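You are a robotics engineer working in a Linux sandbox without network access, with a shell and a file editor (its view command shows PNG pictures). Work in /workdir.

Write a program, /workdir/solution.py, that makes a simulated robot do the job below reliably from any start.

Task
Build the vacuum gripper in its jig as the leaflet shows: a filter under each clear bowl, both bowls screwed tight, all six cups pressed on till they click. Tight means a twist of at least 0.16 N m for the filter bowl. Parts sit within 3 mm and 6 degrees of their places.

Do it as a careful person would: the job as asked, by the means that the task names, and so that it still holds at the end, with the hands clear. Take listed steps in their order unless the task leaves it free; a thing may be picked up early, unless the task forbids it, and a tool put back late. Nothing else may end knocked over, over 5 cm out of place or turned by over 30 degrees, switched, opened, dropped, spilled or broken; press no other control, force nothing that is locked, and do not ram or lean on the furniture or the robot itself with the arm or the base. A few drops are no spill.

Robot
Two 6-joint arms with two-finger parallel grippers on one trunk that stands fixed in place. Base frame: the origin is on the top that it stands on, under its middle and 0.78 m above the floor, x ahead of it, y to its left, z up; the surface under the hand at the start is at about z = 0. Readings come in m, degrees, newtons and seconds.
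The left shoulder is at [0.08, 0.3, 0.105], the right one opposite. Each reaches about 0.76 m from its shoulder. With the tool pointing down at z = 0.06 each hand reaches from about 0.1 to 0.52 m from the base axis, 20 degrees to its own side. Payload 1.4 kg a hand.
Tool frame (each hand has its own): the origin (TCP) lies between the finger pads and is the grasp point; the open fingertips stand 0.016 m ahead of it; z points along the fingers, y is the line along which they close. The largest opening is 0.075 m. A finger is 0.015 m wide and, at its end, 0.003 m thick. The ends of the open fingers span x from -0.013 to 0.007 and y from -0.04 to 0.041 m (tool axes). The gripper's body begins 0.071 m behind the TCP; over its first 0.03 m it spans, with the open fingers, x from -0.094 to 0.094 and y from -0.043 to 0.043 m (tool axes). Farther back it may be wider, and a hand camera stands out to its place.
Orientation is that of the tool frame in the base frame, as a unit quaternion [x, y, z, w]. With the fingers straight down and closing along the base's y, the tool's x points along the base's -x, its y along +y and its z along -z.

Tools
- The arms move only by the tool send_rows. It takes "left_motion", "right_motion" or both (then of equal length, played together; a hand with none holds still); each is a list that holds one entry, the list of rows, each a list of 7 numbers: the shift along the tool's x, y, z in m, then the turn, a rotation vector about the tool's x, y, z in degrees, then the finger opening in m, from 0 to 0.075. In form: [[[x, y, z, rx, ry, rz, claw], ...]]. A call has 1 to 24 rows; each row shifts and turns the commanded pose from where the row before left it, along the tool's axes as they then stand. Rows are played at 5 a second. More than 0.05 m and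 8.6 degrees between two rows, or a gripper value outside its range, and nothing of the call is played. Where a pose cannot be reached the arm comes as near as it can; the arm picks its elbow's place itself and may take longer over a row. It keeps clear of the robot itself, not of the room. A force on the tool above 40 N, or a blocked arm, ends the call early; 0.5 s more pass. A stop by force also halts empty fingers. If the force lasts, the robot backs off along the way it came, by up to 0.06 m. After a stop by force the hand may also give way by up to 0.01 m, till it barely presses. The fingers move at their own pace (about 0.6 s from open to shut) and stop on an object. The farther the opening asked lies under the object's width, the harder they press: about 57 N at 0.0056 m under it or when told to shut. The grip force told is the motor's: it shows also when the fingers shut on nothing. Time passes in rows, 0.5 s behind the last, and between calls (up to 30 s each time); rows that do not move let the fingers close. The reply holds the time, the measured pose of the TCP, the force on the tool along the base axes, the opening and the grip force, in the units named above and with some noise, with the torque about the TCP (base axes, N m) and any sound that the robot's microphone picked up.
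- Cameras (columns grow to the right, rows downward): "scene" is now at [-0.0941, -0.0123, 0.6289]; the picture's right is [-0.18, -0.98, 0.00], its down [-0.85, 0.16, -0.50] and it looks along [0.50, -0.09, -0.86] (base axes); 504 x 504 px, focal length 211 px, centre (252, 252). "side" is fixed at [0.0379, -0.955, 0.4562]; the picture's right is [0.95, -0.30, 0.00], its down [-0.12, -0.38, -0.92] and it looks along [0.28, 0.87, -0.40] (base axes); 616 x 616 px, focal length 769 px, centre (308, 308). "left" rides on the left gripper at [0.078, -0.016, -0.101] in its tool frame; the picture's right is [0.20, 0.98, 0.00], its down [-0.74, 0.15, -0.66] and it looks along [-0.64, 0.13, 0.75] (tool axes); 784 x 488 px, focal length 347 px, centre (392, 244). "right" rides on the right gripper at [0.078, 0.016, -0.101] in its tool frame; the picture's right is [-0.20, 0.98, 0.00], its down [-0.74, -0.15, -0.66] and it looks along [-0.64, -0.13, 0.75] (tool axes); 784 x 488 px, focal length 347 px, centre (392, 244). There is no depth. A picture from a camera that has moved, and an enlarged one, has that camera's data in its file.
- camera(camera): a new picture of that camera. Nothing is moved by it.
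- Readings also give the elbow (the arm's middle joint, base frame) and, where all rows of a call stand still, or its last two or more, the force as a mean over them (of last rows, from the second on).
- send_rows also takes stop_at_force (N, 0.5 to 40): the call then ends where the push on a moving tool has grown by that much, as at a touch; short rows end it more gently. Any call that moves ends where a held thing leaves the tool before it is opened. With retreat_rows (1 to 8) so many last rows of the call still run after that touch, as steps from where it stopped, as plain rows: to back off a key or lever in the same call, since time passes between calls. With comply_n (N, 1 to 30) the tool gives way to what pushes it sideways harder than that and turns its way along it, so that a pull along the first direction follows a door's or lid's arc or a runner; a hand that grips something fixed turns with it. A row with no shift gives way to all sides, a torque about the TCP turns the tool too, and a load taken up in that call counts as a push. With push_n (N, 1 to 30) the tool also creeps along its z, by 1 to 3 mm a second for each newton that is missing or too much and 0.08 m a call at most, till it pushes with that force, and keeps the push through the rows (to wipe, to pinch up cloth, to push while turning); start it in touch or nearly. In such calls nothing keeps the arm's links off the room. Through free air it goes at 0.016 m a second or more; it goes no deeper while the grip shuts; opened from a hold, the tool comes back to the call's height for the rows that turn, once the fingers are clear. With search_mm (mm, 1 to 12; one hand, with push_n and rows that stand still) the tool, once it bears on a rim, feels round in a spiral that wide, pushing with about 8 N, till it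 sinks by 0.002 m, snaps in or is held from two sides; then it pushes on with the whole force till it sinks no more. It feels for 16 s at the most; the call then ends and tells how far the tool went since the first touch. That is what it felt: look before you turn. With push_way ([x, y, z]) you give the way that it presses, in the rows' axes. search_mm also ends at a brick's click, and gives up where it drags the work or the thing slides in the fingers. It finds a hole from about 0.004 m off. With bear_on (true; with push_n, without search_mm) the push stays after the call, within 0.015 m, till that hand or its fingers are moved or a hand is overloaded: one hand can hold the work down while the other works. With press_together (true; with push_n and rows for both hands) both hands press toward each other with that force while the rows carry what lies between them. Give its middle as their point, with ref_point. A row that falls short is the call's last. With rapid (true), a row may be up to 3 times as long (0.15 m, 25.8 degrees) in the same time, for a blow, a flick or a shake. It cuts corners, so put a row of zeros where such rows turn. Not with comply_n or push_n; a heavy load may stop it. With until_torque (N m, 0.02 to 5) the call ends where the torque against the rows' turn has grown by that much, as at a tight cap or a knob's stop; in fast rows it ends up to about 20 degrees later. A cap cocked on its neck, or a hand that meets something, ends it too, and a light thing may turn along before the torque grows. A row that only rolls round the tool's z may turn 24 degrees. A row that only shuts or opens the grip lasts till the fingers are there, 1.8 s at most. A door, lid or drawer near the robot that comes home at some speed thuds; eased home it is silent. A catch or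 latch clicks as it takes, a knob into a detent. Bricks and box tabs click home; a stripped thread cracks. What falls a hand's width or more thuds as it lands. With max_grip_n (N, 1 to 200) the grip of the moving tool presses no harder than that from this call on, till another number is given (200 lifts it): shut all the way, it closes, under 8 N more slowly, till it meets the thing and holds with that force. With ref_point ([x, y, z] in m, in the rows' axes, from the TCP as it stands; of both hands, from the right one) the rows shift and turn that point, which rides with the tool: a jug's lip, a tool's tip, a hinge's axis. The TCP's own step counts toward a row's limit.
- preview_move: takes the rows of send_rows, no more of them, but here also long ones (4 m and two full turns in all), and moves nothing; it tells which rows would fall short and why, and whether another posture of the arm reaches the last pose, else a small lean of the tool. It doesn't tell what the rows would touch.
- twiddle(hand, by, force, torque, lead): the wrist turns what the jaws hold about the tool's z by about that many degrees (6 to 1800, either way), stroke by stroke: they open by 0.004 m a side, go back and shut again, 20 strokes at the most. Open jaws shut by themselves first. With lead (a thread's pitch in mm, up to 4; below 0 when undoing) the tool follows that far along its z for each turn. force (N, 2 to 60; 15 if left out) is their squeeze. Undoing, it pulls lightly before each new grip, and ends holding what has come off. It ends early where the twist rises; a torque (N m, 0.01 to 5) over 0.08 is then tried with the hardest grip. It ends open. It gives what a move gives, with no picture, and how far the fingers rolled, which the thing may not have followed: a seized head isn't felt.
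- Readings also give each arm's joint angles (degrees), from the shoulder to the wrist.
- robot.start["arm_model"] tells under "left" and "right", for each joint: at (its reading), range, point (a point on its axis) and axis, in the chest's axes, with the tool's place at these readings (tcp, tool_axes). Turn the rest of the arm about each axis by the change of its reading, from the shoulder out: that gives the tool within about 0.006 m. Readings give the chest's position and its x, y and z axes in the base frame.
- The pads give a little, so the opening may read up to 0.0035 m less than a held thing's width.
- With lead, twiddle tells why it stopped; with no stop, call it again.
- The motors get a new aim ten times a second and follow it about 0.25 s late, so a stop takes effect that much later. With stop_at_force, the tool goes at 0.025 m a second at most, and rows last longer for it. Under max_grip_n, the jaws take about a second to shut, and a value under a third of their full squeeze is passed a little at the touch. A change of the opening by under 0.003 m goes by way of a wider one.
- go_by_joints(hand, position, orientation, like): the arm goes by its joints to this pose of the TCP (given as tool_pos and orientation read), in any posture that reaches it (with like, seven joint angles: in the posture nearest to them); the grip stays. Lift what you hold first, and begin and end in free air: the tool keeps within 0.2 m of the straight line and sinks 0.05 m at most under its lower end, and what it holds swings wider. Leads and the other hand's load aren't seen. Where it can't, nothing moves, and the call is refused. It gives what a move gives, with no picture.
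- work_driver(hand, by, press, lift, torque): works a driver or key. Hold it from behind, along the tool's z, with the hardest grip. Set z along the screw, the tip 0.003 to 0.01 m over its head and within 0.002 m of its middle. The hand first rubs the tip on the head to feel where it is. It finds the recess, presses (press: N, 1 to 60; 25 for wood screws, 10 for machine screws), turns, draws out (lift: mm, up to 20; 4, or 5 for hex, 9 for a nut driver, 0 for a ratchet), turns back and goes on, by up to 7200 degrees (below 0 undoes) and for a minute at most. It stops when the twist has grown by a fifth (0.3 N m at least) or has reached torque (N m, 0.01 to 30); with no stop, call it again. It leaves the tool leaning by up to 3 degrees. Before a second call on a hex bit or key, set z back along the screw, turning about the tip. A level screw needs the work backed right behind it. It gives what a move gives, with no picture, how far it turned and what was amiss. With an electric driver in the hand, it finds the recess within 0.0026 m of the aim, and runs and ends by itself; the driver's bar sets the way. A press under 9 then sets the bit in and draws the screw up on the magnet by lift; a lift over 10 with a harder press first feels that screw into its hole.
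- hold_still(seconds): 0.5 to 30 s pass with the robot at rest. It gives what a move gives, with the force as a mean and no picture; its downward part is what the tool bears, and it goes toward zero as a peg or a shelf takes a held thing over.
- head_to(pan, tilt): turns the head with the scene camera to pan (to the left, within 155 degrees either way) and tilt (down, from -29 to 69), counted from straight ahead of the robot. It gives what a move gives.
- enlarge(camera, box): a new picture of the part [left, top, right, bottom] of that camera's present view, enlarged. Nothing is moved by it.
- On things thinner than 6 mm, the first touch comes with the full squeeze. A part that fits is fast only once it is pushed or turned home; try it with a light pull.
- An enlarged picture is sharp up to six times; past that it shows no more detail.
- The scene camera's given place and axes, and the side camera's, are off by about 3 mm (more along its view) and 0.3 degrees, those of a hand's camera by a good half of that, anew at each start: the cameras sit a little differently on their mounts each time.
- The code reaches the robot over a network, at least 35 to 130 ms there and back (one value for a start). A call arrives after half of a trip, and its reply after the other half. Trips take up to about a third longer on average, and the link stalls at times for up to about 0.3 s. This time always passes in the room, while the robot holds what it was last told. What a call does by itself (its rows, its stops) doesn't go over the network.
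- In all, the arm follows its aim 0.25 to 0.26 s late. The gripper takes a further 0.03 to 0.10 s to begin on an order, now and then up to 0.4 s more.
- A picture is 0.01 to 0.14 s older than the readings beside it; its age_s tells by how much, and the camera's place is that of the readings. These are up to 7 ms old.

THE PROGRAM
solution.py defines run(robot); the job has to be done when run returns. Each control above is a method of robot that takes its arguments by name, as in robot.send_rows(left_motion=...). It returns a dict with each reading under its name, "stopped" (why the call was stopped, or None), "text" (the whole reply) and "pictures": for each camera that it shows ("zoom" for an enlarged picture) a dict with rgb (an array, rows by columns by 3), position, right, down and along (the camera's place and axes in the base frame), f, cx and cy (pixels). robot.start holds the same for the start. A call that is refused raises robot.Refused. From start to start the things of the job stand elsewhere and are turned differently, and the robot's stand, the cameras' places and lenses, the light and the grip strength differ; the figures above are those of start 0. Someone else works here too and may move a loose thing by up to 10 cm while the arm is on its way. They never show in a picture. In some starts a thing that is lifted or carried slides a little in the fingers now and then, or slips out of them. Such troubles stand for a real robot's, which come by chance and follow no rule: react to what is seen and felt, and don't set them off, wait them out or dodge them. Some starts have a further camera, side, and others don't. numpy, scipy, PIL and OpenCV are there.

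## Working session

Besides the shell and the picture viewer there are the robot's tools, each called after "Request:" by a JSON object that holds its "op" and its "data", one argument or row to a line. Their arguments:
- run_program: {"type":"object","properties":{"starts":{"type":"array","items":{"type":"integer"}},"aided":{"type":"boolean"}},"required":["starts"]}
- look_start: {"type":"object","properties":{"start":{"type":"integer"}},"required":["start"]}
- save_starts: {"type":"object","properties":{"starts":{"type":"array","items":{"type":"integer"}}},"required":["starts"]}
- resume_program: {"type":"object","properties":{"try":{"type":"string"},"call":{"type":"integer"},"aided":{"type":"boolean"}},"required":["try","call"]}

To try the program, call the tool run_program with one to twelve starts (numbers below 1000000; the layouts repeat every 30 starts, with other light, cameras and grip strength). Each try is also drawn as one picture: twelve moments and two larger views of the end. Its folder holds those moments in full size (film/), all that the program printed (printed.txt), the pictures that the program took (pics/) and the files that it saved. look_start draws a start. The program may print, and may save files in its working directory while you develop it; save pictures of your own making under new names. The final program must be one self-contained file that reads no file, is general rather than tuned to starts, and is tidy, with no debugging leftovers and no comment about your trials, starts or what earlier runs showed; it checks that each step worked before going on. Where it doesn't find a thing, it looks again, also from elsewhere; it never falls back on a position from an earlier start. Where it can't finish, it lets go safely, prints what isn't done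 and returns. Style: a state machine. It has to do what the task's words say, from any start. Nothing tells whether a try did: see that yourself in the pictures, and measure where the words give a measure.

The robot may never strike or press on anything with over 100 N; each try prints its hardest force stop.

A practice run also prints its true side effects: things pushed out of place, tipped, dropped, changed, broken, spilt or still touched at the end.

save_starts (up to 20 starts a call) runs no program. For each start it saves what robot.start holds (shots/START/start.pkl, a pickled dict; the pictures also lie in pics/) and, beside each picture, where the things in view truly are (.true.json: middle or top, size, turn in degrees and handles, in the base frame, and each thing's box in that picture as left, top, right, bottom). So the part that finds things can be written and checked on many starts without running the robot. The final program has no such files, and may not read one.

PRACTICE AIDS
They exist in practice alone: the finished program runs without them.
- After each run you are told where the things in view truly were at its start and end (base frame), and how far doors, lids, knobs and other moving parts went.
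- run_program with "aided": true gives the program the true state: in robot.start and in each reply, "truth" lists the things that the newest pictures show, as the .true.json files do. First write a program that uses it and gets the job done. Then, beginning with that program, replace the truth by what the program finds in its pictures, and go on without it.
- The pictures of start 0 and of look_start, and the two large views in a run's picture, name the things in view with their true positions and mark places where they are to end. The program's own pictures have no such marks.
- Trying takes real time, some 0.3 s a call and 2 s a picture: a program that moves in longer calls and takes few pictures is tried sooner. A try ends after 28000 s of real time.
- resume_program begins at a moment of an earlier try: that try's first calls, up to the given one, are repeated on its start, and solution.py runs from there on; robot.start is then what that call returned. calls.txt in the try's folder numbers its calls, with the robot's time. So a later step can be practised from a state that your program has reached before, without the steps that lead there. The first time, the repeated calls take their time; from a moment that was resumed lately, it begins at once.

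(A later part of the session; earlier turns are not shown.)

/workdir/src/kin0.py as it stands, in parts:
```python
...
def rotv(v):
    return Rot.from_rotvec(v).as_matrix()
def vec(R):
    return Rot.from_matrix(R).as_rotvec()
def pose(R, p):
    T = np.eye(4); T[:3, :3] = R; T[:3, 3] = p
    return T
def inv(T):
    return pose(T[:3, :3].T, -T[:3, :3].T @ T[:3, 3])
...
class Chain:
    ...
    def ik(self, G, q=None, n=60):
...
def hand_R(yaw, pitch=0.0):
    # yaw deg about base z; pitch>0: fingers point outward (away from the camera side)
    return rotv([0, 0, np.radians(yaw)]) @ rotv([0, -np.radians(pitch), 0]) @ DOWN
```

```bash
cd /workdir/runs/004_start3; head -62 printed.txt | cut -c1-200 | grep -v left; ls pics | grep png; python3 -c "
from PIL import Image
import numpy as np,glob
fs=sorted(glob.glob('pics/*.png'))[4:]
ims=[Image.open(f).convert('RGB') for f in fs]
W=Image.new('RGB',(1568,488+616))
W.paste(ims[0],(0,0));W.paste(ims[2],(784,0));W.paste(ims[1],(0,488));W.paste(ims[3],(504,488));W.paste(ims[4],(1008,488))
W.save('/workdir/v/a.png')
"
```

```text
zero 0.8 [0.398, -0.2957, 0.1205] [0.34 1.49 0.  ] [-0.1, -1.3, -0.2] [0.01, -0.01, 0.0] [0.5, 26.2, 0.0, 73.5, 81.8, 89.6, 0.5] None []
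zero 1.6 [0.398, -0.2957, 0.1205] [0.34 1.49 0.  ] [0.4, -0.8, 1.0] [-0.01, 0.0, 0.05] [0.5, 26.2, 0.0, 73.5, 81.8, 89.6, 0.5] None []
zero 2.4 [0.398, -0.2957, 0.1205] [0.34 1.49 0.  ] [-0.4, 0.4, 0.6] [0.01, 0.01, 0.0] [0.5, 26.2, 0.0, 73.5, 81.8, 89.6, 0.5] None []
time_s: 2.4
right_tool_pos: [0.398, -0.2957, 0.1205]
right_orientation: [0.0, 1.0, 0.003, -0.013]
right_wrist_force: [-0.4, 0.4, 0.6]
right_mean force: [-0.22, 0.15, -0.02]
right_moment: [0.01, 0.01, 0.0]
right_gripper_width: 0.0751
right_gripper_force: 0.2
right_joint angles: [0.5, 26.2, 0.0, 73.5, 81.8, 89.6, 0.5]
right_elbow: [0.1971, -0.2989, 0.342]
right joints allow a turn about the tool's z of: [120.0, -120.0]
chest position: [0.0, 0.0, 0.1051]
chest axes: [[1.0, 0.0, 0.0], [0.0, 1.0, 0.0], [0.0, 0.0, 1.0]]
head pan, tilt: [-4.6, 61.4]
ax2 -1 3.2 [0.3971, -0.2956, 0.1211] [0.46 1.72 0.  ] [-1.6, 0.3, -0.7] [-0.05, -0.05, 0.04] [0.5, 26.2, 0.0, 73.4, 82.0, 89.6, 0.5] None []
ax2 -1 4.0 [0.3978, -0.2958, 0.1232] [0.46 1.6  0.  ] [-2.3, 0.7, -1.2] [0.02, 0.03, -0.03] [0.4, 26.2, 0.0, 72.8, 82.5, 89.6, 0.5] None []
ax2 -1 4.8 [0.3971, -0.2957, 0.1249] [0.46 1.6  0.  ] [-1.9, 0.3, -0.9] [0.02, -0.03, 0.02] [0.5, 26.2, 0.0, 72.5, 82.8, 89.6, 0.5] None []
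ax2 -1 5.5 [0.398, -0.2955, 0.1287] [0.34 1.38 0.  ] [-2.3, 0.6, -1.4] [0.02, -0.02, 0.01] [0.5, 26.3, 0.0, 71.6, 83.5, 89.6, 0.5] None []
ax2 -1 6.3 [0.3976, -0.2959, 0.1296] [0.34 1.38 0.  ] [-2.1, -0.2, -1.0] [-0.01, -0.02, -0.01] [0.4, 26.3, 0.0, 71.4, 83.8, 89.6, 0.5] None []
ax2 -1 7.2 [0.3983, -0.2958, 0.1333] [0.34 1.15 0.  ] [-2.5, 0.3, -1.2] [0.01, -0.06, -0.01] [0.5, 26.3, 0.0, 70.5, 84.4, 89.6, 0.5] None []
ax2 -1 8.0 [0.3973, -0.2959, 0.1348] [0.46 1.26 0.  ] [-1.7, 0.0, -0.9] [0.01, -0.04, 0.02] [0.4, 26.3, 0.0, 70.2, 84.9, 89.6, 0.5] None []
ax2 -1 8.7 [0.3982, -0.296, 0.1376] [0.46 1.15 0.  ] [-1.3, -0.6, -0.6] [-0.02, 0.0, -0.02] [0.4, 26.3, 0.0, 69.4, 85.3, 89.6, 0.5] None []
ax2 1 9.5 [0.3985, -0.2957, 0.1375] [0.46 1.03 0.  ] [-0.4, 0.9, 0.7] [-0.01, -0.01, 0.0] [0.5, 26.3, 0.0, 69.4, 85.3, 89.6, 0.5] None []
ax2 1 10.3 [0.3985, -0.2955, 0.1361] [0.46 1.03 0.  ] [0.5, 0.3, 1.4] [0.01, 0.08, 0.0] [0.5, 26.3, 0.0, 69.7, 85.0, 89.6, 0.5] None []
ax2 1 11.1 [0.3985, -0.2957, 0.1348] [0.34 1.03 0.  ] [2.2, 0.0, 2.8] [-0.02, 0.06, 0.04] [0.5, 26.3, 0.0, 70.1, 84.7, 89.6, 0.5] None []
ax2 1 11.9 [0.3977, -0.2957, 0.1317] [0.34 1.38 0.  ] [0.5, 0.0, 1.8] [0.02, 0.04, 0.03] [0.5, 26.3, 0.0, 70.8, 84.3, 89.6, 0.5] None []
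ax2 1 12.7 [0.3989, -0.2957, 0.1298] [0.34 1.26 0.  ] [1.8, 0.0, 0.7] [0.01, 0.01, 0.02] [0.5, 26.3, 0.0, 71.2, 83.7, 89.6, 0.5] None []
ax2 1 13.4 [0.3986, -0.2954, 0.1278] [0.46 1.26 0.  ] [0.1, -0.2, 0.6] [0.03, 0.04, 0.02] [0.5, 26.3, 0.0, 71.7, 83.3, 89.6, 0.5] None []
ax2 1 14.2 [0.3982, -0.2958, 0.125] [0.46 1.38 0.  ] [0.9, -0.2, 1.1] [-0.01, 0.03, -0.01] [0.4, 26.3, 0.0, 72.4, 82.7, 89.6, 0.5] None []
ax2 1 15.0 [0.3984, -0.2958, 0.1225] [0.46 1.49 0.  ] [0.7, -0.3, 0.8] [0.03, 0.01, 0.0] [0.5, 26.3, 0.0, 73.0, 82.2, 89.6, 0.5] None []
ax0 -1 15.8 [0.3982, -0.2957, 0.1224] [0.46 1.49 0.  ] [-2.6, 1.2, -0.4] [-0.01, 0.05, 0.01] [0.5, 26.3, 0.0, 73.0, 82.2, 89.6, 0.5] None []
ax0 -1 16.6 [0.4003, -0.2959, 0.1219] [0.46 1.38 0.  ] [-3.0, 0.7, -0.8] [0.04, -0.01, -0.02] [0.5, 26.8, 0.0, 72.4, 82.3, 89.6, 0.5] None []
ax0 -1 17.4 [0.4023, -0.2956, 0.1222] [0.46 1.26 0.  ] [-3.2, -0.4, -1.4] [0.0, -0.01, -0.02] [0.5, 27.0, 0.0, 71.9, 82.3, 89.6, 0.5] None []
ax0 -1 18.2 [0.4048, -0.2958, 0.1221] [0.34 1.15 0.  ] [-4.8, 0.4, -1.8] [-0.01, -0.01, 0.0] [0.5, 27.6, 0.0, 71.1, 82.5, 89.6, 0.5] None []
ax0 -1 19.0 [0.4074, -0.2957, 0.1213] [0.34 1.15 0.  ] [-3.1, -0.4, -1.5] [0.02, -0.05, 0.03] [0.5, 28.3, 0.0, 70.2, 82.6, 89.6, 0.5] None []
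ax0 -1 19.7 [0.4092, -0.2955, 0.1216] [0.34 1.15 0.  ] [-2.6, 0.1, -1.2] [0.0, -0.03, 0.0] [0.5, 28.7, 0.0, 69.5, 82.9, 89.6, 0.5] None []
ax0 -1 20.5 [0.4109, -0.2955, 0.1221] [0.34 1.15 0.  ] [-6.2, -0.8, -2.3] [0.01, 0.0, -0.01] [0.5, 29.1, 0.0, 68.8, 83.2, 89.6, 0.5] None []
ax0 -1 21.3 [0.4131, -0.2957, 0.1217] [0.34 1.15 0.  ] [-4.4, 0.6, -2.5] [0.02, -0.05, 0.02] [0.4, 29.8, 0.0, 67.9, 83.5, 89.6, 0.5] None []
ax0 1 22.1 [0.4122, -0.2957, 0.1207] [0.46 1.26 0.  ] [2.8, 0.1, 0.8] [-0.01, 0.0, 0.0] [0.5, 29.7, 0.0, 68.2, 83.3, 89.6, 0.5] None []
ax0 1 22.9 [0.4111, -0.2952, 0.1195] [0.34 1.6  0.  ] [5.3, 0.1, 1.2] [0.02, 0.01, 0.02] [0.5, 29.7, 0.0, 68.6, 83.4, 89.6, 0.5] None []
ax0 1 23.6 [0.4078, -0.2961, 0.1165] [ 0.46  2.41 -0.11] [-0.3, 0.0, -0.1] [-0.02, -0.03, -0.06] [0.4, 29.6, 0.0, 69.6, 83.2, 89.6, 0.5] None []
ax0 1 24.4 [0.4057, -0.2956, 0.1169] [0.34 2.29 0.  ] [1.3, 0.1, -0.1] [0.01, -0.04, 0.0] [0.5, 29.0, 0.0, 70.4, 82.9, 89.6, 0.5] None []
ax0 1 25.2 [0.4035, -0.2958, 0.1175] [0.34 2.29 0.  ] [4.5, 0.7, 1.8] [-0.01, 0.0, -0.01] [0.4, 28.4, 0.0, 71.2, 82.7, 89.6, 0.5] None []
ax0 1 26.0 [0.4024, -0.2958, 0.1173] [0.34 2.29 0.  ] [4.0, 0.7, 1.2] [-0.01, 0.01, 0.0] [0.5, 28.1, 0.0, 71.6, 82.6, 89.6, 0.5] None []
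ax0 1 26.8 [0.3999, -0.2955, 0.1174] [0.34 2.41 0.  ] [3.3, -0.2, 0.9] [-0.02, 0.01, 0.03] [0.5, 27.6, 0.0, 72.4, 82.4, 89.6, 0.5] None []
ax0 1 27.6 [0.3985, -0.296, 0.1178] [0.34 2.29 0.  ] [4.4, -0.1, 1.3] [0.03, 0.01, 0.02] [0.5, 27.1, 0.0, 72.9, 82.2, 89.6, 0.5] None []
ax1 -1 28.3 [0.3983, -0.2966, 0.1177] [ 0.34  2.29 -0.11] [3.2, -0.6, 0.5] [0.01, 0.05, -0.02] [0.3, 27.1, 0.0, 73.0, 82.2, 89.6, 0.4] None []
ax1 -1 29.1 [0.3983, -0.2986, 0.1178] [ 0.46  2.29 -0.23] [3.0, -0.3, 1.9] [-0.01, 0.02, -0.02] [0.0, 27.1, 0.0, 73.0, 82.2, 89.6, 0.2] None []
ax1 -1 29.9 [0.3985, -0.3007, 0.1178] [ 0.46  2.29 -0.23] [4.8, 1.7, 0.5] [0.0, 0.06, -0.08] [-0.3, 27.1, 0.0, 73.0, 82.2, 89.6, -0.1] None []
000_left.png
000_right.png
000_scene.png
000_side.png
064_right.png
065_zoom.png
068_right.png
069_zoom.png
071_zoom.png
072_side.png
```

View /workdir/v/a.png

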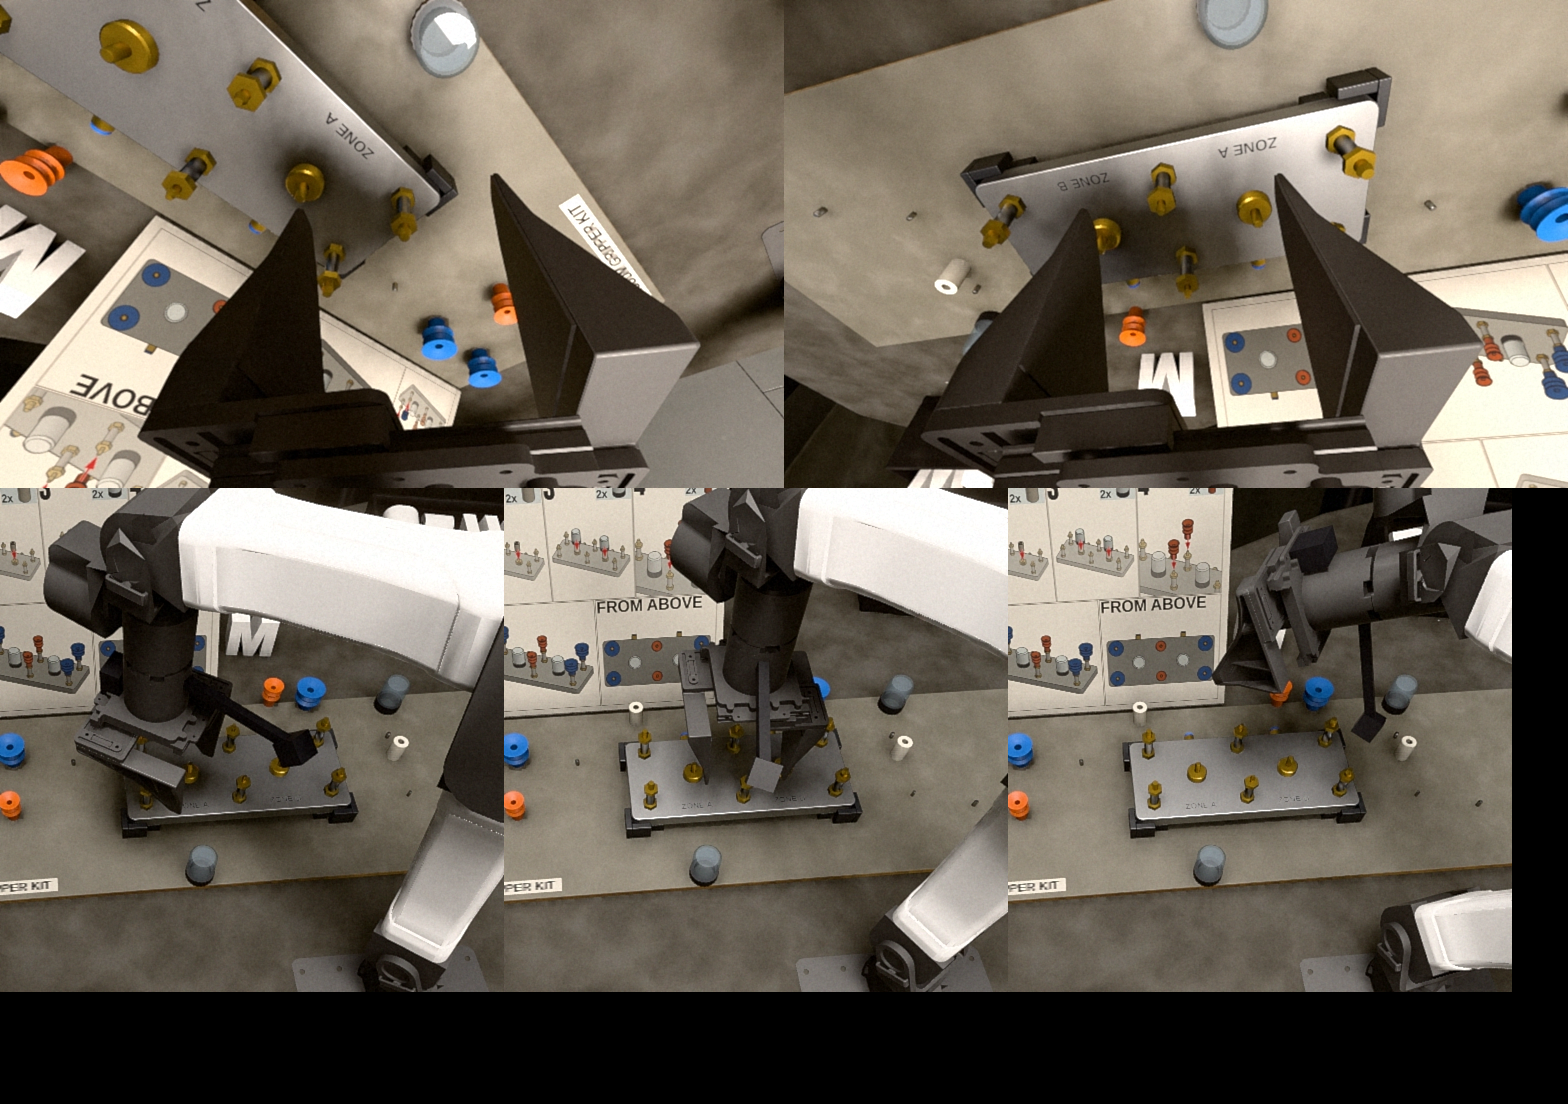

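```bash
cd /workdir; cat > src/mov0.py <<'EOF'
import pickle
np.set_printoptions(precision=4,suppress=True,linewidth=200)
def rd(r,h):
    return pose(Rot.from_quat(r[h+'_orientation']).as_matrix(), r[h+'_tool_pos'])
def rows_to(A,B,grip,step=0.03,ang=7):
    d=B[:3,3]-A[:3,3]; w=vec(A[:3,:3].T@B[:3,:3])
    n=int(max(1,np.ceil(np.linalg.norm(d)/step),np.ceil(np.degrees(np.linalg.norm(w))/ang)))
    rows=[];R=A[:3,:3]
    for i in range(n):
        rows.append([*(R.T@d/n),*np.degrees(w/n),grip]);R=R@rotv(w/n)
    return [[float(x) for x in r] for r in rows]
class X:
    def __init__(s,robot):
        s.robot=robot;s.r=robot.start;s.log=[]
        s.cmd={h:rd(s.r,h) for h in ('left','right')}
        s.grip={'left':0.075,'right':0.075}
        s.ch={h:Chain(s.r['arm_model'][h],np.array(s.r['chest position'])) for h in ('left','right')}
    def gbj(s,h,G):
        s.r=s.robot.go_by_joints(hand=h,position=[float(x) for x in G[:3,3]],orientation=[float(x) for x in Rot.from_matrix(G[:3,:3]).as_quat()])
        s.cmd[h]=G.copy()
    def mv(s,h,G,step=0.03,ang=7,**kw):
        rows=rows_to(s.cmd[h],G,s.grip[h],step,ang)
        while rows:
            s.r=s.robot.send_rows(**{h+'_motion':[rows[:24]]},**kw);rows=rows[24:]
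            if s.r['stopped']: print('STOP',s.r['stopped'])
        s.cmd[h]=G.copy()
    def shot(s,cam,box=None,tag=''):
        r=s.robot.camera(camera=cam) if box is None else s.robot.enlarge(camera=cam,box=[int(b) for b in box])
        p=list(r['pictures'].values())[0]
        s.log.append(dict(cam=cam,tag=tag,box=box,pic=p,r={k:v for k,v in s.r.items() if k not in('pictures','text')},cmd={h:s.cmd[h].copy() for h in s.cmd}))
        return p
    def save(s):
        pickle.dump(dict(log=s.log,start={k:v for k,v in s.robot.start.items()}),open('log.pkl','wb'))
def proj(p,P):
    d=np.asarray(P)-p['position'];z=d@p['along']
    return np.array([p['cx']+p['f']*(d@p['right'])/z,p['cy']+p['f']*(d@p['down'])/z]).T
EOF
cat > src/e2.py <<'EOF'
def run(robot):
    x=X(robot)
    M=np.array([0.32,-0.07,0])
    x.gbj('left',pose(hand_R(60),[0.2,0.45,0.15]))
    x.gbj('right',pose(hand_R(-60),[0.2,-0.45,0.15]))
    sc=x.shot('scene')
    for dy in (-0.07,0.07):
        c=proj(sc,M+[0,dy,0.05]);x.shot('scene',[c[0]-42,c[1]-42,c[0]+42,c[1]+42],'man')
    for P in ([0.34,0.24,0.03],[0.25,0.2,0.03],[0.25,0.07,0.03],[0.3,-0.4,0.03]):
        c=proj(sc,P);x.shot('scene',[c[0]-42,c[1]-42,c[0]+42,c[1]+42],'parts')
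    sd=x.shot('side')
    for P in (M+[0,-0.07,0.05],M+[0,0.07,0.05],[0.27,-0.41,0.03],[0.33,-0.38,0.03]):
        c=proj(sd,P);x.shot('side',[c[0]-51,c[1]-51,c[0]+52,c[1]+52],'side')
    rng=np.random.default_rng(1)
    for h,sg in (('right',-1),('left',1)):
        x.gbj(h,pose(hand_R(-sg*35,10),[0.28,-0.07+sg*0.08,0.14]))
        n=0
        while n<26:
            yaw=-sg*rng.uniform(-15,100);pitch=rng.uniform(-5,30)
            p=M+[rng.uniform(-0.05,0.03),rng.uniform(-0.11,0.11),rng.uniform(0.112,0.15)]
            G=pose(hand_R(yaw,pitch),p)
            if not x.ch[h].ik(G)[1]: continue
            x.mv(h,G);x.shot(h,tag='cal');n+=1
            if n%4==0:
                for d in ([0.004,0,0],[-0.004,0,0],[0,0.004,0],[0,-0.004,0]):
                    G2=G.copy();G2[:3,3]+=d;x.mv(h,G2);x.mv(h,G);x.shot(h,tag='hyst')
                    if n>8: break
        if h=='right':
            x.mv(h,pose(hand_R(35,10),[0.28,-0.15,0.14]))
            x.mv(h,pose(hand_R(20,40),[0.26,-0.16,0.11]))
            p=x.shot(h,tag='close')
            for P in (M+[-0.04,-0.11,0.06],M+[0,-0.055,0.05],M+[-0.04,0,0.06]):
                c=proj(p,P);x.shot(h,[c[0]-130,c[1]-81,c[0]+130,c[1]+81],'close')
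            x.mv(h,pose(hand_R(0,10),[0.26,-0.3,0.14]))
            x.mv(h,pose(hand_R(-25,35),[0.25,-0.39,0.09]))
            p=x.shot(h,tag='close')
            for P in ([0.246,-0.439,0.023],[0.247,-0.387,0.03],[0.346,-0.37,0.026],[0.3,-0.401,0.026]):
                c=proj(p,P);c=np.clip(c,[130,81],[654,407]);x.shot(h,[c[0]-130,c[1]-81,c[0]+130,c[1]+81],'close')
            x.mv(h,pose(hand_R(-25,0),[0.25,-0.39,0.14]))
    x.save()
EOF
cat src/kin0.py src/mov0.py src/e2.py > solution.py
```

```text
(no output)
```

Request:
{"op": "run_program", "data": {
  "starts": [9]
}}

```text
start 9: the program ran to its end; ended at 162 s after 206 calls; force stops 0; side effects: none; picture: runs/005_start9/film.png
truly, at the start (base frame, m): filter middle [0.311, 0.091, 0.023], turned 110.0 degrees; filter middle [0.246, -0.439, 0.023], turned -116.0 degrees; filter bowl middle [0.208, 0.059, 0.031], turned -139.0 degrees; filter bowl middle [0.247, -0.387, 0.031], turned 33.0 degrees; large bellows cup middle [0.375, 0.275, 0.026], turned -90.0 degrees; small bellows cup middle [0.257, 0.203, 0.026], turned 7.0 degrees; large bellows cup middle [0.375, 0.195, 0.026], turned -90.0 degrees; large bellows cup middle [0.309, 0.25, 0.026], turned 164.0 degrees; small bellows cup middle [0.3, -0.401, 0.026], turned 88.0 degrees; large bellows cup middle [0.346, -0.37, 0.026], turned 81.0 degrees; gripper leaflet middle [0.55, 0.135, 0.133], turned -90.0 degrees; letter m middle [0.561, -0.138, 0.03], turned -98.0 degrees; letter r middle [0.641, -0.354, 0.072], turned -101.0 degrees; gripper manifold middle [0.324, -0.07, 0.046], turned -90.0 degrees; gripper kit board middle [0.315, -0.07, 0.016], turned -90.0 degrees; letter a middle [0.64, -0.414, 0.072],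 turned -11.0 degrees
truly, at the end (base frame, m): filter middle [0.311, 0.091, 0.023], turned 110.0 degrees; filter middle [0.246, -0.439, 0.023], turned -116.0 degrees; filter bowl middle [0.208, 0.059, 0.031], turned -139.0 degrees; filter bowl middle [0.247, -0.387, 0.031], turned 33.0 degrees; large bellows cup middle [0.375, 0.275, 0.026], turned -90.0 degrees; small bellows cup middle [0.257, 0.203, 0.026], turned 7.0 degrees; large bellows cup middle [0.375, 0.195, 0.026], turned -90.0 degrees; large bellows cup middle [0.309, 0.25, 0.026], turned 164.0 degrees; small bellows cup middle [0.3, -0.401, 0.026], turned 88.0 degrees; large bellows cup middle [0.346, -0.37, 0.026], turned 81.0 degrees; gripper manifold middle [0.324, -0.07, 0.046], turned -90.0 degrees; gripper kit board middle [0.315, -0.07, 0.016], turned -90.0 degrees; gripper leaflet middle [0.55, 0.135, 0.133], turned -90.0 degrees; letter m middle [0.561, -0.138, 0.03], turned -98.0 degrees; letter a middle [0.64, -0.414, 0.072], turned -11.0 degrees; letter r middle [0.641, -0.354, 0.072], turned -101.0 degrees
```

```bash
cd /workdir; ls runs; ls -la runs/*start9 | head; cat runs/*start9/printed.txt
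```

```text
003_start3
004_start3
005_start9
total 111468
drwxr-xr-x 4 agent agent      4096 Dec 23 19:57 .
drwxr-xr-x 5 agent agent      4096 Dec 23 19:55 ..
-rw-r--r-- 1 agent agent      4013 Jan  1  1970 calls.txt
drwxr-xr-x 2 agent agent      4096 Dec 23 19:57 film
-rw-r--r-- 1 agent agent   1154982 Jan  1  1970 film.png
-rw-r--r-- 1 agent agent 112948106 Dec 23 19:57 log.pkl
drwxr-xr-x 2 agent agent     12288 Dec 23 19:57 pics
-rw-r--r-- 1 agent agent         0 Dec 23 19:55 printed.txt
-rw-r--r-- 1 agent agent      6094 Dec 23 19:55 solution.py
```

```bash
cd /workdir; df -h . | tail -1; cat > mont.py <<'EOF'
import sys,numpy as np
from PIL import Image
def mont(ims,cols,out='v/a.png',scale=1.0):
    ims=[Image.fromarray(i) if isinstance(i,np.ndarray) else (Image.open(i).convert('RGB') if isinstance(i,str) else i) for i in ims]
    if scale!=1: ims=[i.resize((int(i.width*scale),int(i.height*scale)),Image.LANCZOS) for i in ims]
    w=max(i.width for i in ims);h=max(i.height for i in ims)
    W=Image.new('RGB',(w*min(cols,len(ims)),h*((len(ims)+cols-1)//cols)))
    for k,i in enumerate(ims): W.paste(i,(w*(k%cols),h*(k//cols)))
    W.save(out)
if __name__=='__main__':
    mont(sys.argv[3:],int(sys.argv[1]),scale=float(sys.argv[2]))
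EOF
python3 -c "
import pickle
from mont import mont
L=pickle.load(open('runs/005_start9/log.pkl','rb'))['log']
mont([l['pic']['rgb'] for l in L if l['tag']=='close' and l['box'] is not None],2)
mont([l['pic']['rgb'] for l in L if l['tag']=='side'],2,'v/b.png')
"
```

```text
/dev/vda        252G  1.8G   80G   3% /
```

View /workdir/v/a.png

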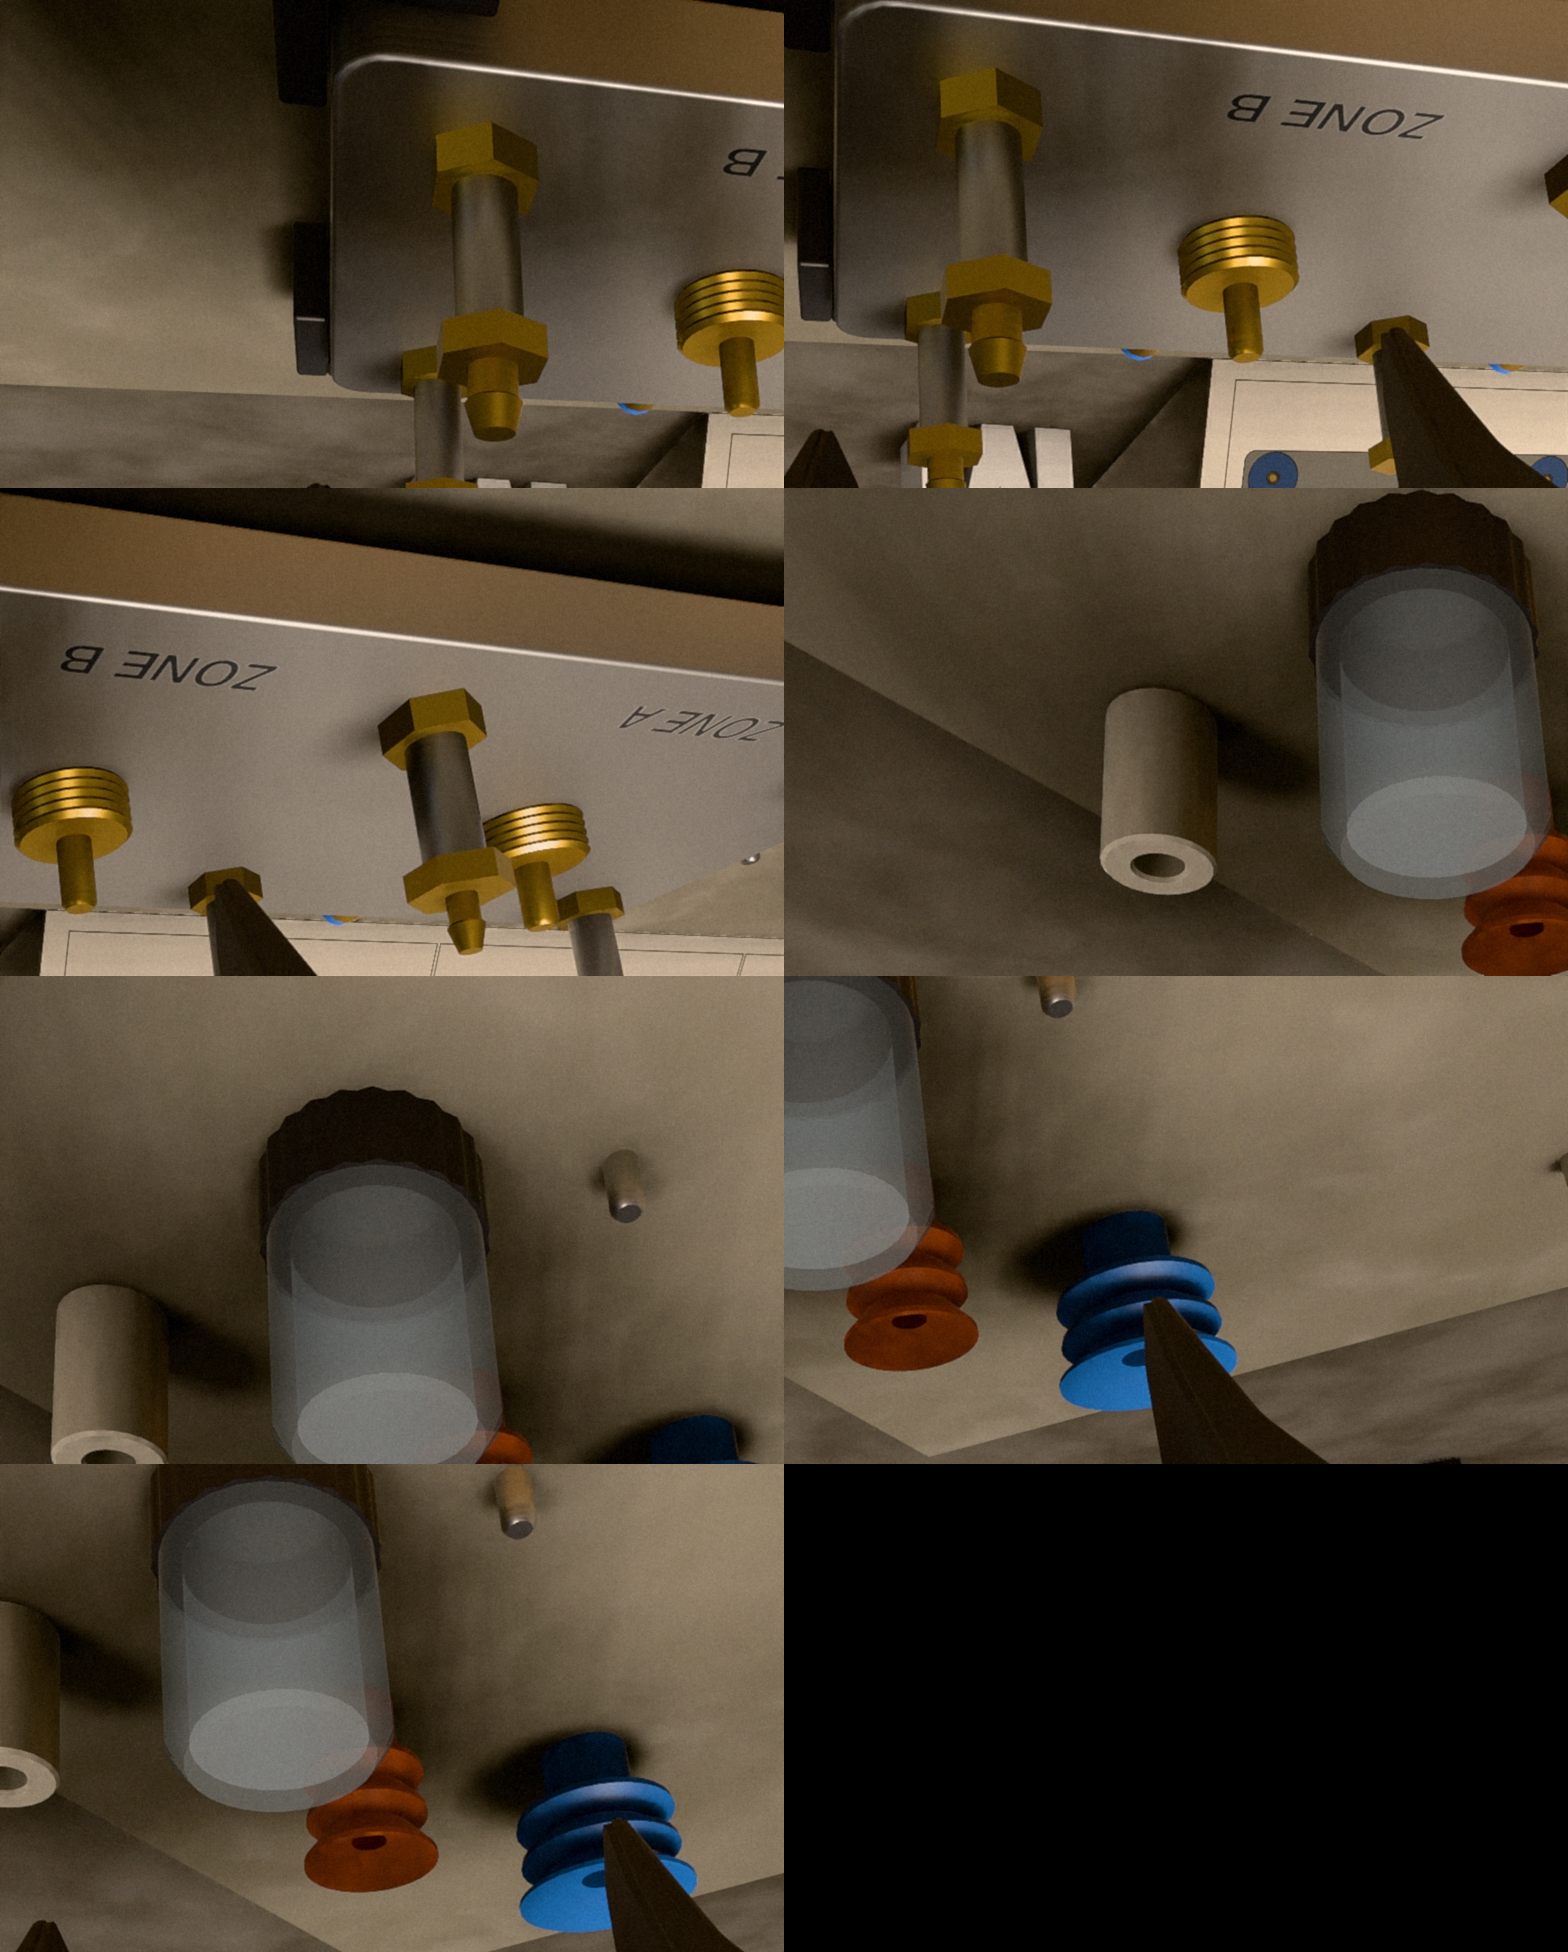

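View /workdir/v/b.png

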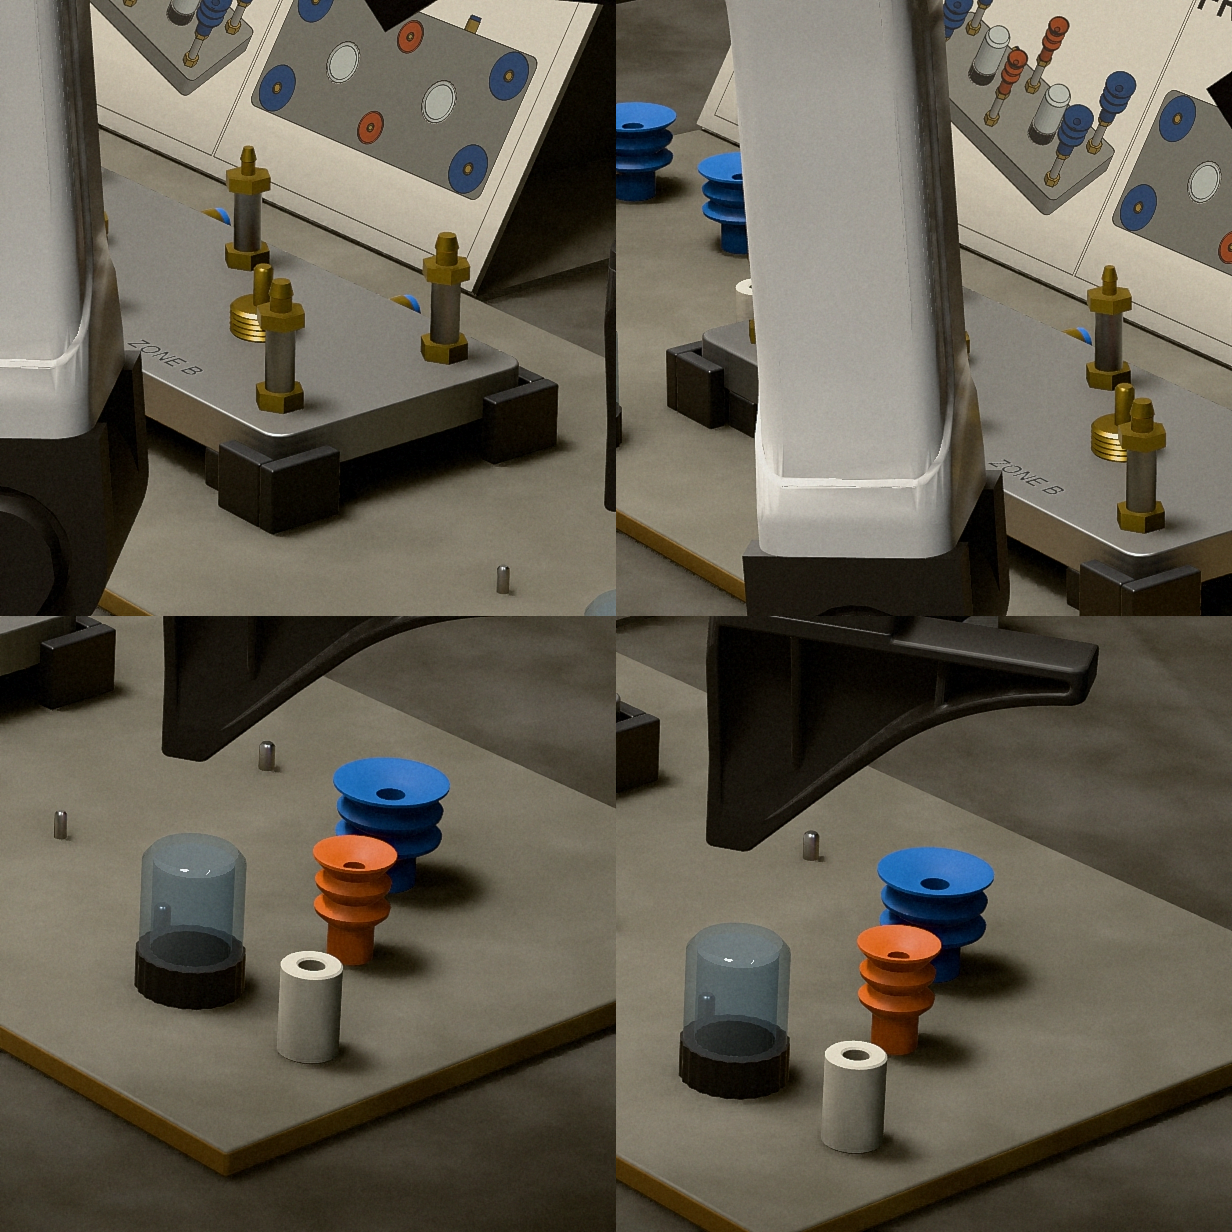

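```bash
cd /workdir; cat > src/vis0.py <<'EOF'
import cv2
class View:
    def __init__(self, pic):
        self.rgb = np.asarray(pic['rgb'])[:, :, :3]
        self.img = cv2.GaussianBlur(self.rgb.astype(np.float32), (0, 0), 0.7)
        axes = np.array([pic['right'], pic['down'], pic['along']], float).T
        self.T = pose(Rot.from_matrix(axes).as_matrix(), pic['position'])
        self.f = float(pic['f']); self.c = np.array([pic['cx'], pic['cy']], float) - 0.5
        self.size = np.array(self.rgb.shape[1::-1])
    def px(self, C):
        return self.c + self.f * C[..., :2] / C[..., 2:]
def carry(T, P):
    return np.asarray(P) @ T[:3, :3].T + T[:3, 3]
def ring(x, y, z, r, n, phase=0.0):
    a = np.arange(n) * 2 * np.pi / n + phase
    return np.c_[x + r * np.cos(a), y + r * np.sin(a), np.full(n, z)]
class Piece:
    def __init__(self, x, y, z0, r0, z1, r1, stuff, n=36, phase=0.0):
        self.v = np.vstack([ring(x, y, z0, r0, n, phase), ring(x, y, z1, r1, n, phase)]) / 1000
        self.xy = np.array([x, y]) / 1000; self.z = (z0 / 1000, z1 / 1000); self.stuff = stuff
def outline(pieces, view, T, spacing=3.0):
    """T: object in the camera's frame."""
    eye = inv(T)[:3, 3]
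    order = sorted(range(len(pieces)), key=lambda i: (-round(float(np.linalg.norm(pieces[i].xy - eye[:2])), 5), -max(pieces[i].z[0] - eye[2], eye[2] - pieces[i].z[1], 0)))
    label = np.full(view.size[::-1], 255, np.uint8)
    out = []
    for i in order:
        C = carry(T, pieces[i].v)
        if C[:, 2].min() < 0.02: continue
        uv = view.px(C)
        if (uv.max(0) < 0).any() or (uv.min(0) > view.size).any(): continue
        h = cv2.convexHull(uv.astype(np.float32), returnPoints=False)[:, 0]
        cv2.fillConvexPoly(label, np.round(uv[h] * 16).astype(np.int32), i, shift=4)
        h2 = np.roll(h, -1); d = uv[h2] - uv[h]; ln = np.linalg.norm(d, axis=1) + 1e-9
        cum = np.r_[0, np.cumsum(ln)]
        s = np.arange(0.5 * spacing, cum[-1], spacing)
        k = np.searchsorted(cum, s) - 1
        t = ((s - cum[k]) / ln[k])[:, None]
        P = pieces[i].v[h[k]] * (1 - t) + pieces[i].v[h2[k]] * t
        n = np.c_[d[k, 1], -d[k, 0]] / ln[k, None]
        out.append((P, n, np.full(len(s), i), np.c_[h[k], h2[k], t]))
    if not out: return None
    P, n, idx, how = (np.concatenate(a) for a in zip(*out))
    uv = view.px(carry(T, P))
    ok = ((uv > 5) & (uv < view.size - 6)).all(1)
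    P, n, idx, uv, how = P[ok], n[ok], idx[ok], uv[ok], how[ok]
    def at(q):
        q = np.round(q).astype(int); return label[q[:, 1], q[:, 0]]
    stuff = np.array([p.stuff for p in pieces] + [''] * (256 - len(pieces)))
    mine = stuff[idx]
    depth = np.full(256, -1); depth[order] = np.arange(len(order))
    ok = (stuff[at(uv - 1.2 * n)] == mine) & (stuff[at(uv + 1.8 * n)] != mine) & (stuff[at(uv + 3 * n)] != mine)
    ok &= (depth[at(uv + 1.8 * n)] < depth[idx])
    return dict(P=P[ok], n=n[ok], uv=uv[ok], idx=idx[ok], stuff=mine[ok], how=how[ok], label=label)
def tint(img, stuff):
    r, g, b = img[..., 0], img[..., 1], img[..., 2]
    if stuff == 'brass':
        return np.clip((g - b) / (g + b + 20) * 2.2 - 0.3, 0, 1) * np.clip((g / (r + 1) - 0.48) * 10, 0, 1)
    if stuff == 'blue':
        return np.clip((b - r) / (b + r + 20) * 3 - 0.3, 0, 1)
    if stuff == 'red':
        return np.clip((r - g) / (r + g + 20) * 6 - 0.7, 0, 1)
def edges(view, o, reach):
    s = np.arange(-reach - 3, reach + 3.01, 0.5)
    n = o['n']; t = np.c_[-n[:, 1], n[:, 0]]
    prof = 0
    for side in (-1, 0, 1):
        q = (o['uv'][:, None] + side * t[:, None] + s[None, :, None] * n[:, None]).astype(np.float32)
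        prof = prof + cv2.remap(view.img, q[..., 0], q[..., 1], cv2.INTER_LINEAR, borderMode=cv2.BORDER_REPLICATE) / 3
    grad = np.linalg.norm(prof[:, 7:-5] - prof[:, 5:-7], axis=2)
    gate = np.ones_like(grad)
    for st in set(o['stuff']):
        m = o['stuff'] == st
        c = tint(prof[m], st)
        if c is not None: gate[m] = np.clip(c[:, 2:-10] - c[:, 10:-2], 0, 1)
    peak = np.zeros_like(grad, bool)
    peak[:, 1:-1] = (grad[:, 1:-1] >= grad[:, :-2]) & (grad[:, 1:-1] > grad[:, 2:])
    s = s[6:-6]
    sc = peak * gate * grad / (grad + 10) * np.exp(-0.5 * (s / (reach * 1.2)) ** 2)
    k = np.clip(sc.argmax(1), 1, len(s) - 2); i = np.arange(len(k))
    a, b, c = grad[i, k - 1], grad[i, k], grad[i, k + 1]
    off = s[k] + 0.25 * np.clip((a - c) / np.minimum(a - 2 * b + c, -1e-6), -1, 1)
    return off, sc[i, k]
def fit(pieces, view, T, reaches=(10, 8, 6, 4, 3, 2, 2), sig=(0.02, 0.2), use=None):
    T0 = T.copy()
    for reach in reaches:
        o = outline(pieces, view, T)
        if o is None or len(o['P']) < 20: return T, None
        off, w = edges(view, o, reach)
        if use: w = w * np.isin(o['stuff'], use)
        w = w * (w > 0.12)
        goal = (o['uv'] * o['n']).sum(1) + off
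        for it in range(4):
            C = carry(T, o['P']); uv = view.px(C)
            res = goal - (uv * o['n']).sum(1)
            g = view.f / C[:, 2:] * np.c_[o['n'], -(o['n'] * C[:, :2]).sum(1) / C[:, 2]] @ T[:3, :3]
            J = np.c_[g, np.cross(o['P'], g)]
            k = max(0.6, reach * 0.5 * 0.7 ** it)
            W = w / (1 + (res / k) ** 2)
            D = inv(T) @ T0; e0 = np.r_[D[:3, 3], vec(D[:3, :3])]
            Pr = np.diag(1 / np.repeat(sig, 3) ** 2) * k * k * 4
            H = J.T @ (J * W[:, None]) + Pr
            d = np.linalg.solve(H, J.T @ (W * res) + Pr @ e0)
            T = T @ pose(rotv(d[3:]), d[:3])
    o.update(w=w, res=res, goal=goal, H=H, good=(w > 0) & (np.abs(res) < 1))
    return T, o
def draw(view, o, scale=2):
    im = cv2.resize(view.rgb, None, fx=scale, fy=scale, interpolation=cv2.INTER_CUBIC)
    if o is not None:
        for uv, g in zip(o['uv'], o.get('good', np.ones(len(o['uv']), bool))):
            q = np.round((uv + 0.5) * scale - 0.5).astype(int)
            im[q[1]:q[1] + 2, q[0]:q[0] + 2] = (0, 255, 0) if g else (255, 0, 255)
    return im
G0 = dict(px=40, py=110, sy=55, z0=35, z1=42, z2=66, z3=71, z4=77, z5=83, hr=9.2, hr2=9.2, tr=5.5, Ln=3.9, Lb=4.5, Lt=3.3, Sn=2.6, Sb=3.2, St=2.0, br=11, bz=43, sr=3.2, sz=60)
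def manifold(g, ph=0.0):
    ps = []
    for sx in (-1, 1):
        for sy in (-1, 0, 1):
            x, y, k = sx * g['px'], sy * g['py'], 'L' if sy else 'S'
            ps += [Piece(x, y, g['z0'], g['hr'], g['z1'], g['hr'], 'brass', 6, ph), Piece(x, y, g['z1'], g['tr'], g['z2'], g['tr'], 'steel', 24),
                   Piece(x, y, g['z2'], g['hr2'], g['z3'], g['hr2'], 'brass', 6, ph), Piece(x, y, g['z3'], g[k + 'n'], g['z4'], g[k + 'n'], 'brass', 24),
                   Piece(x, y, g['z4'], g[k + 'b'], g['z5'], g[k + 't'], 'brass', 24)]
    for sy in (-1, 1):
        ps += [Piece(0, sy * g['sy'], g['z0'], g['br'], g['bz'], g['br'], 'brass'), Piece(0, sy * g['sy'], g['bz'], g['sr'], g['sz'], g['sr'], 'brass', 24)]
    return ps
EOF
cat > dev0.py <<'EOF'
for f in ('kin0','mov0','vis0'): exec(open(f'/workdir/src/{f}.py').read())
from mont import mont
EOF
cat > t2.py <<'EOF'
from dev0 import *
L=pickle.load(open('runs/005_start9/log.pkl','rb'))['log']
M=pose(np.eye(3),[0.32,-0.07,0])
ims=[]
for l in [l for l in L if l['tag']=='man']+[l for l in L if l['tag']=='side'][:1]:
    v=View(l['pic']);T=inv(v.T)@M
    ps=manifold(G0,np.pi/6)
    T,o=fit(ps,v,T,(14,12,10,8,6,4,3,3),sig=(0.004,0.005),use=['brass'])
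    print((v.T@T)[:3,3],o['good'].mean())
    ims.append(draw(v,o)[200:900])
mont([ims[0],ims[2][:,300:1200]],2,scale=0.8)
EOF
python3 t2.py
```

```text
[ 0.3189 -0.0717 -0.0057] 0.22696629213483147
[ 0.3184 -0.0715 -0.0048] 0.1990632318501171
[ 0.3154 -0.0658 -0.0006] 0.05512820512820513
```

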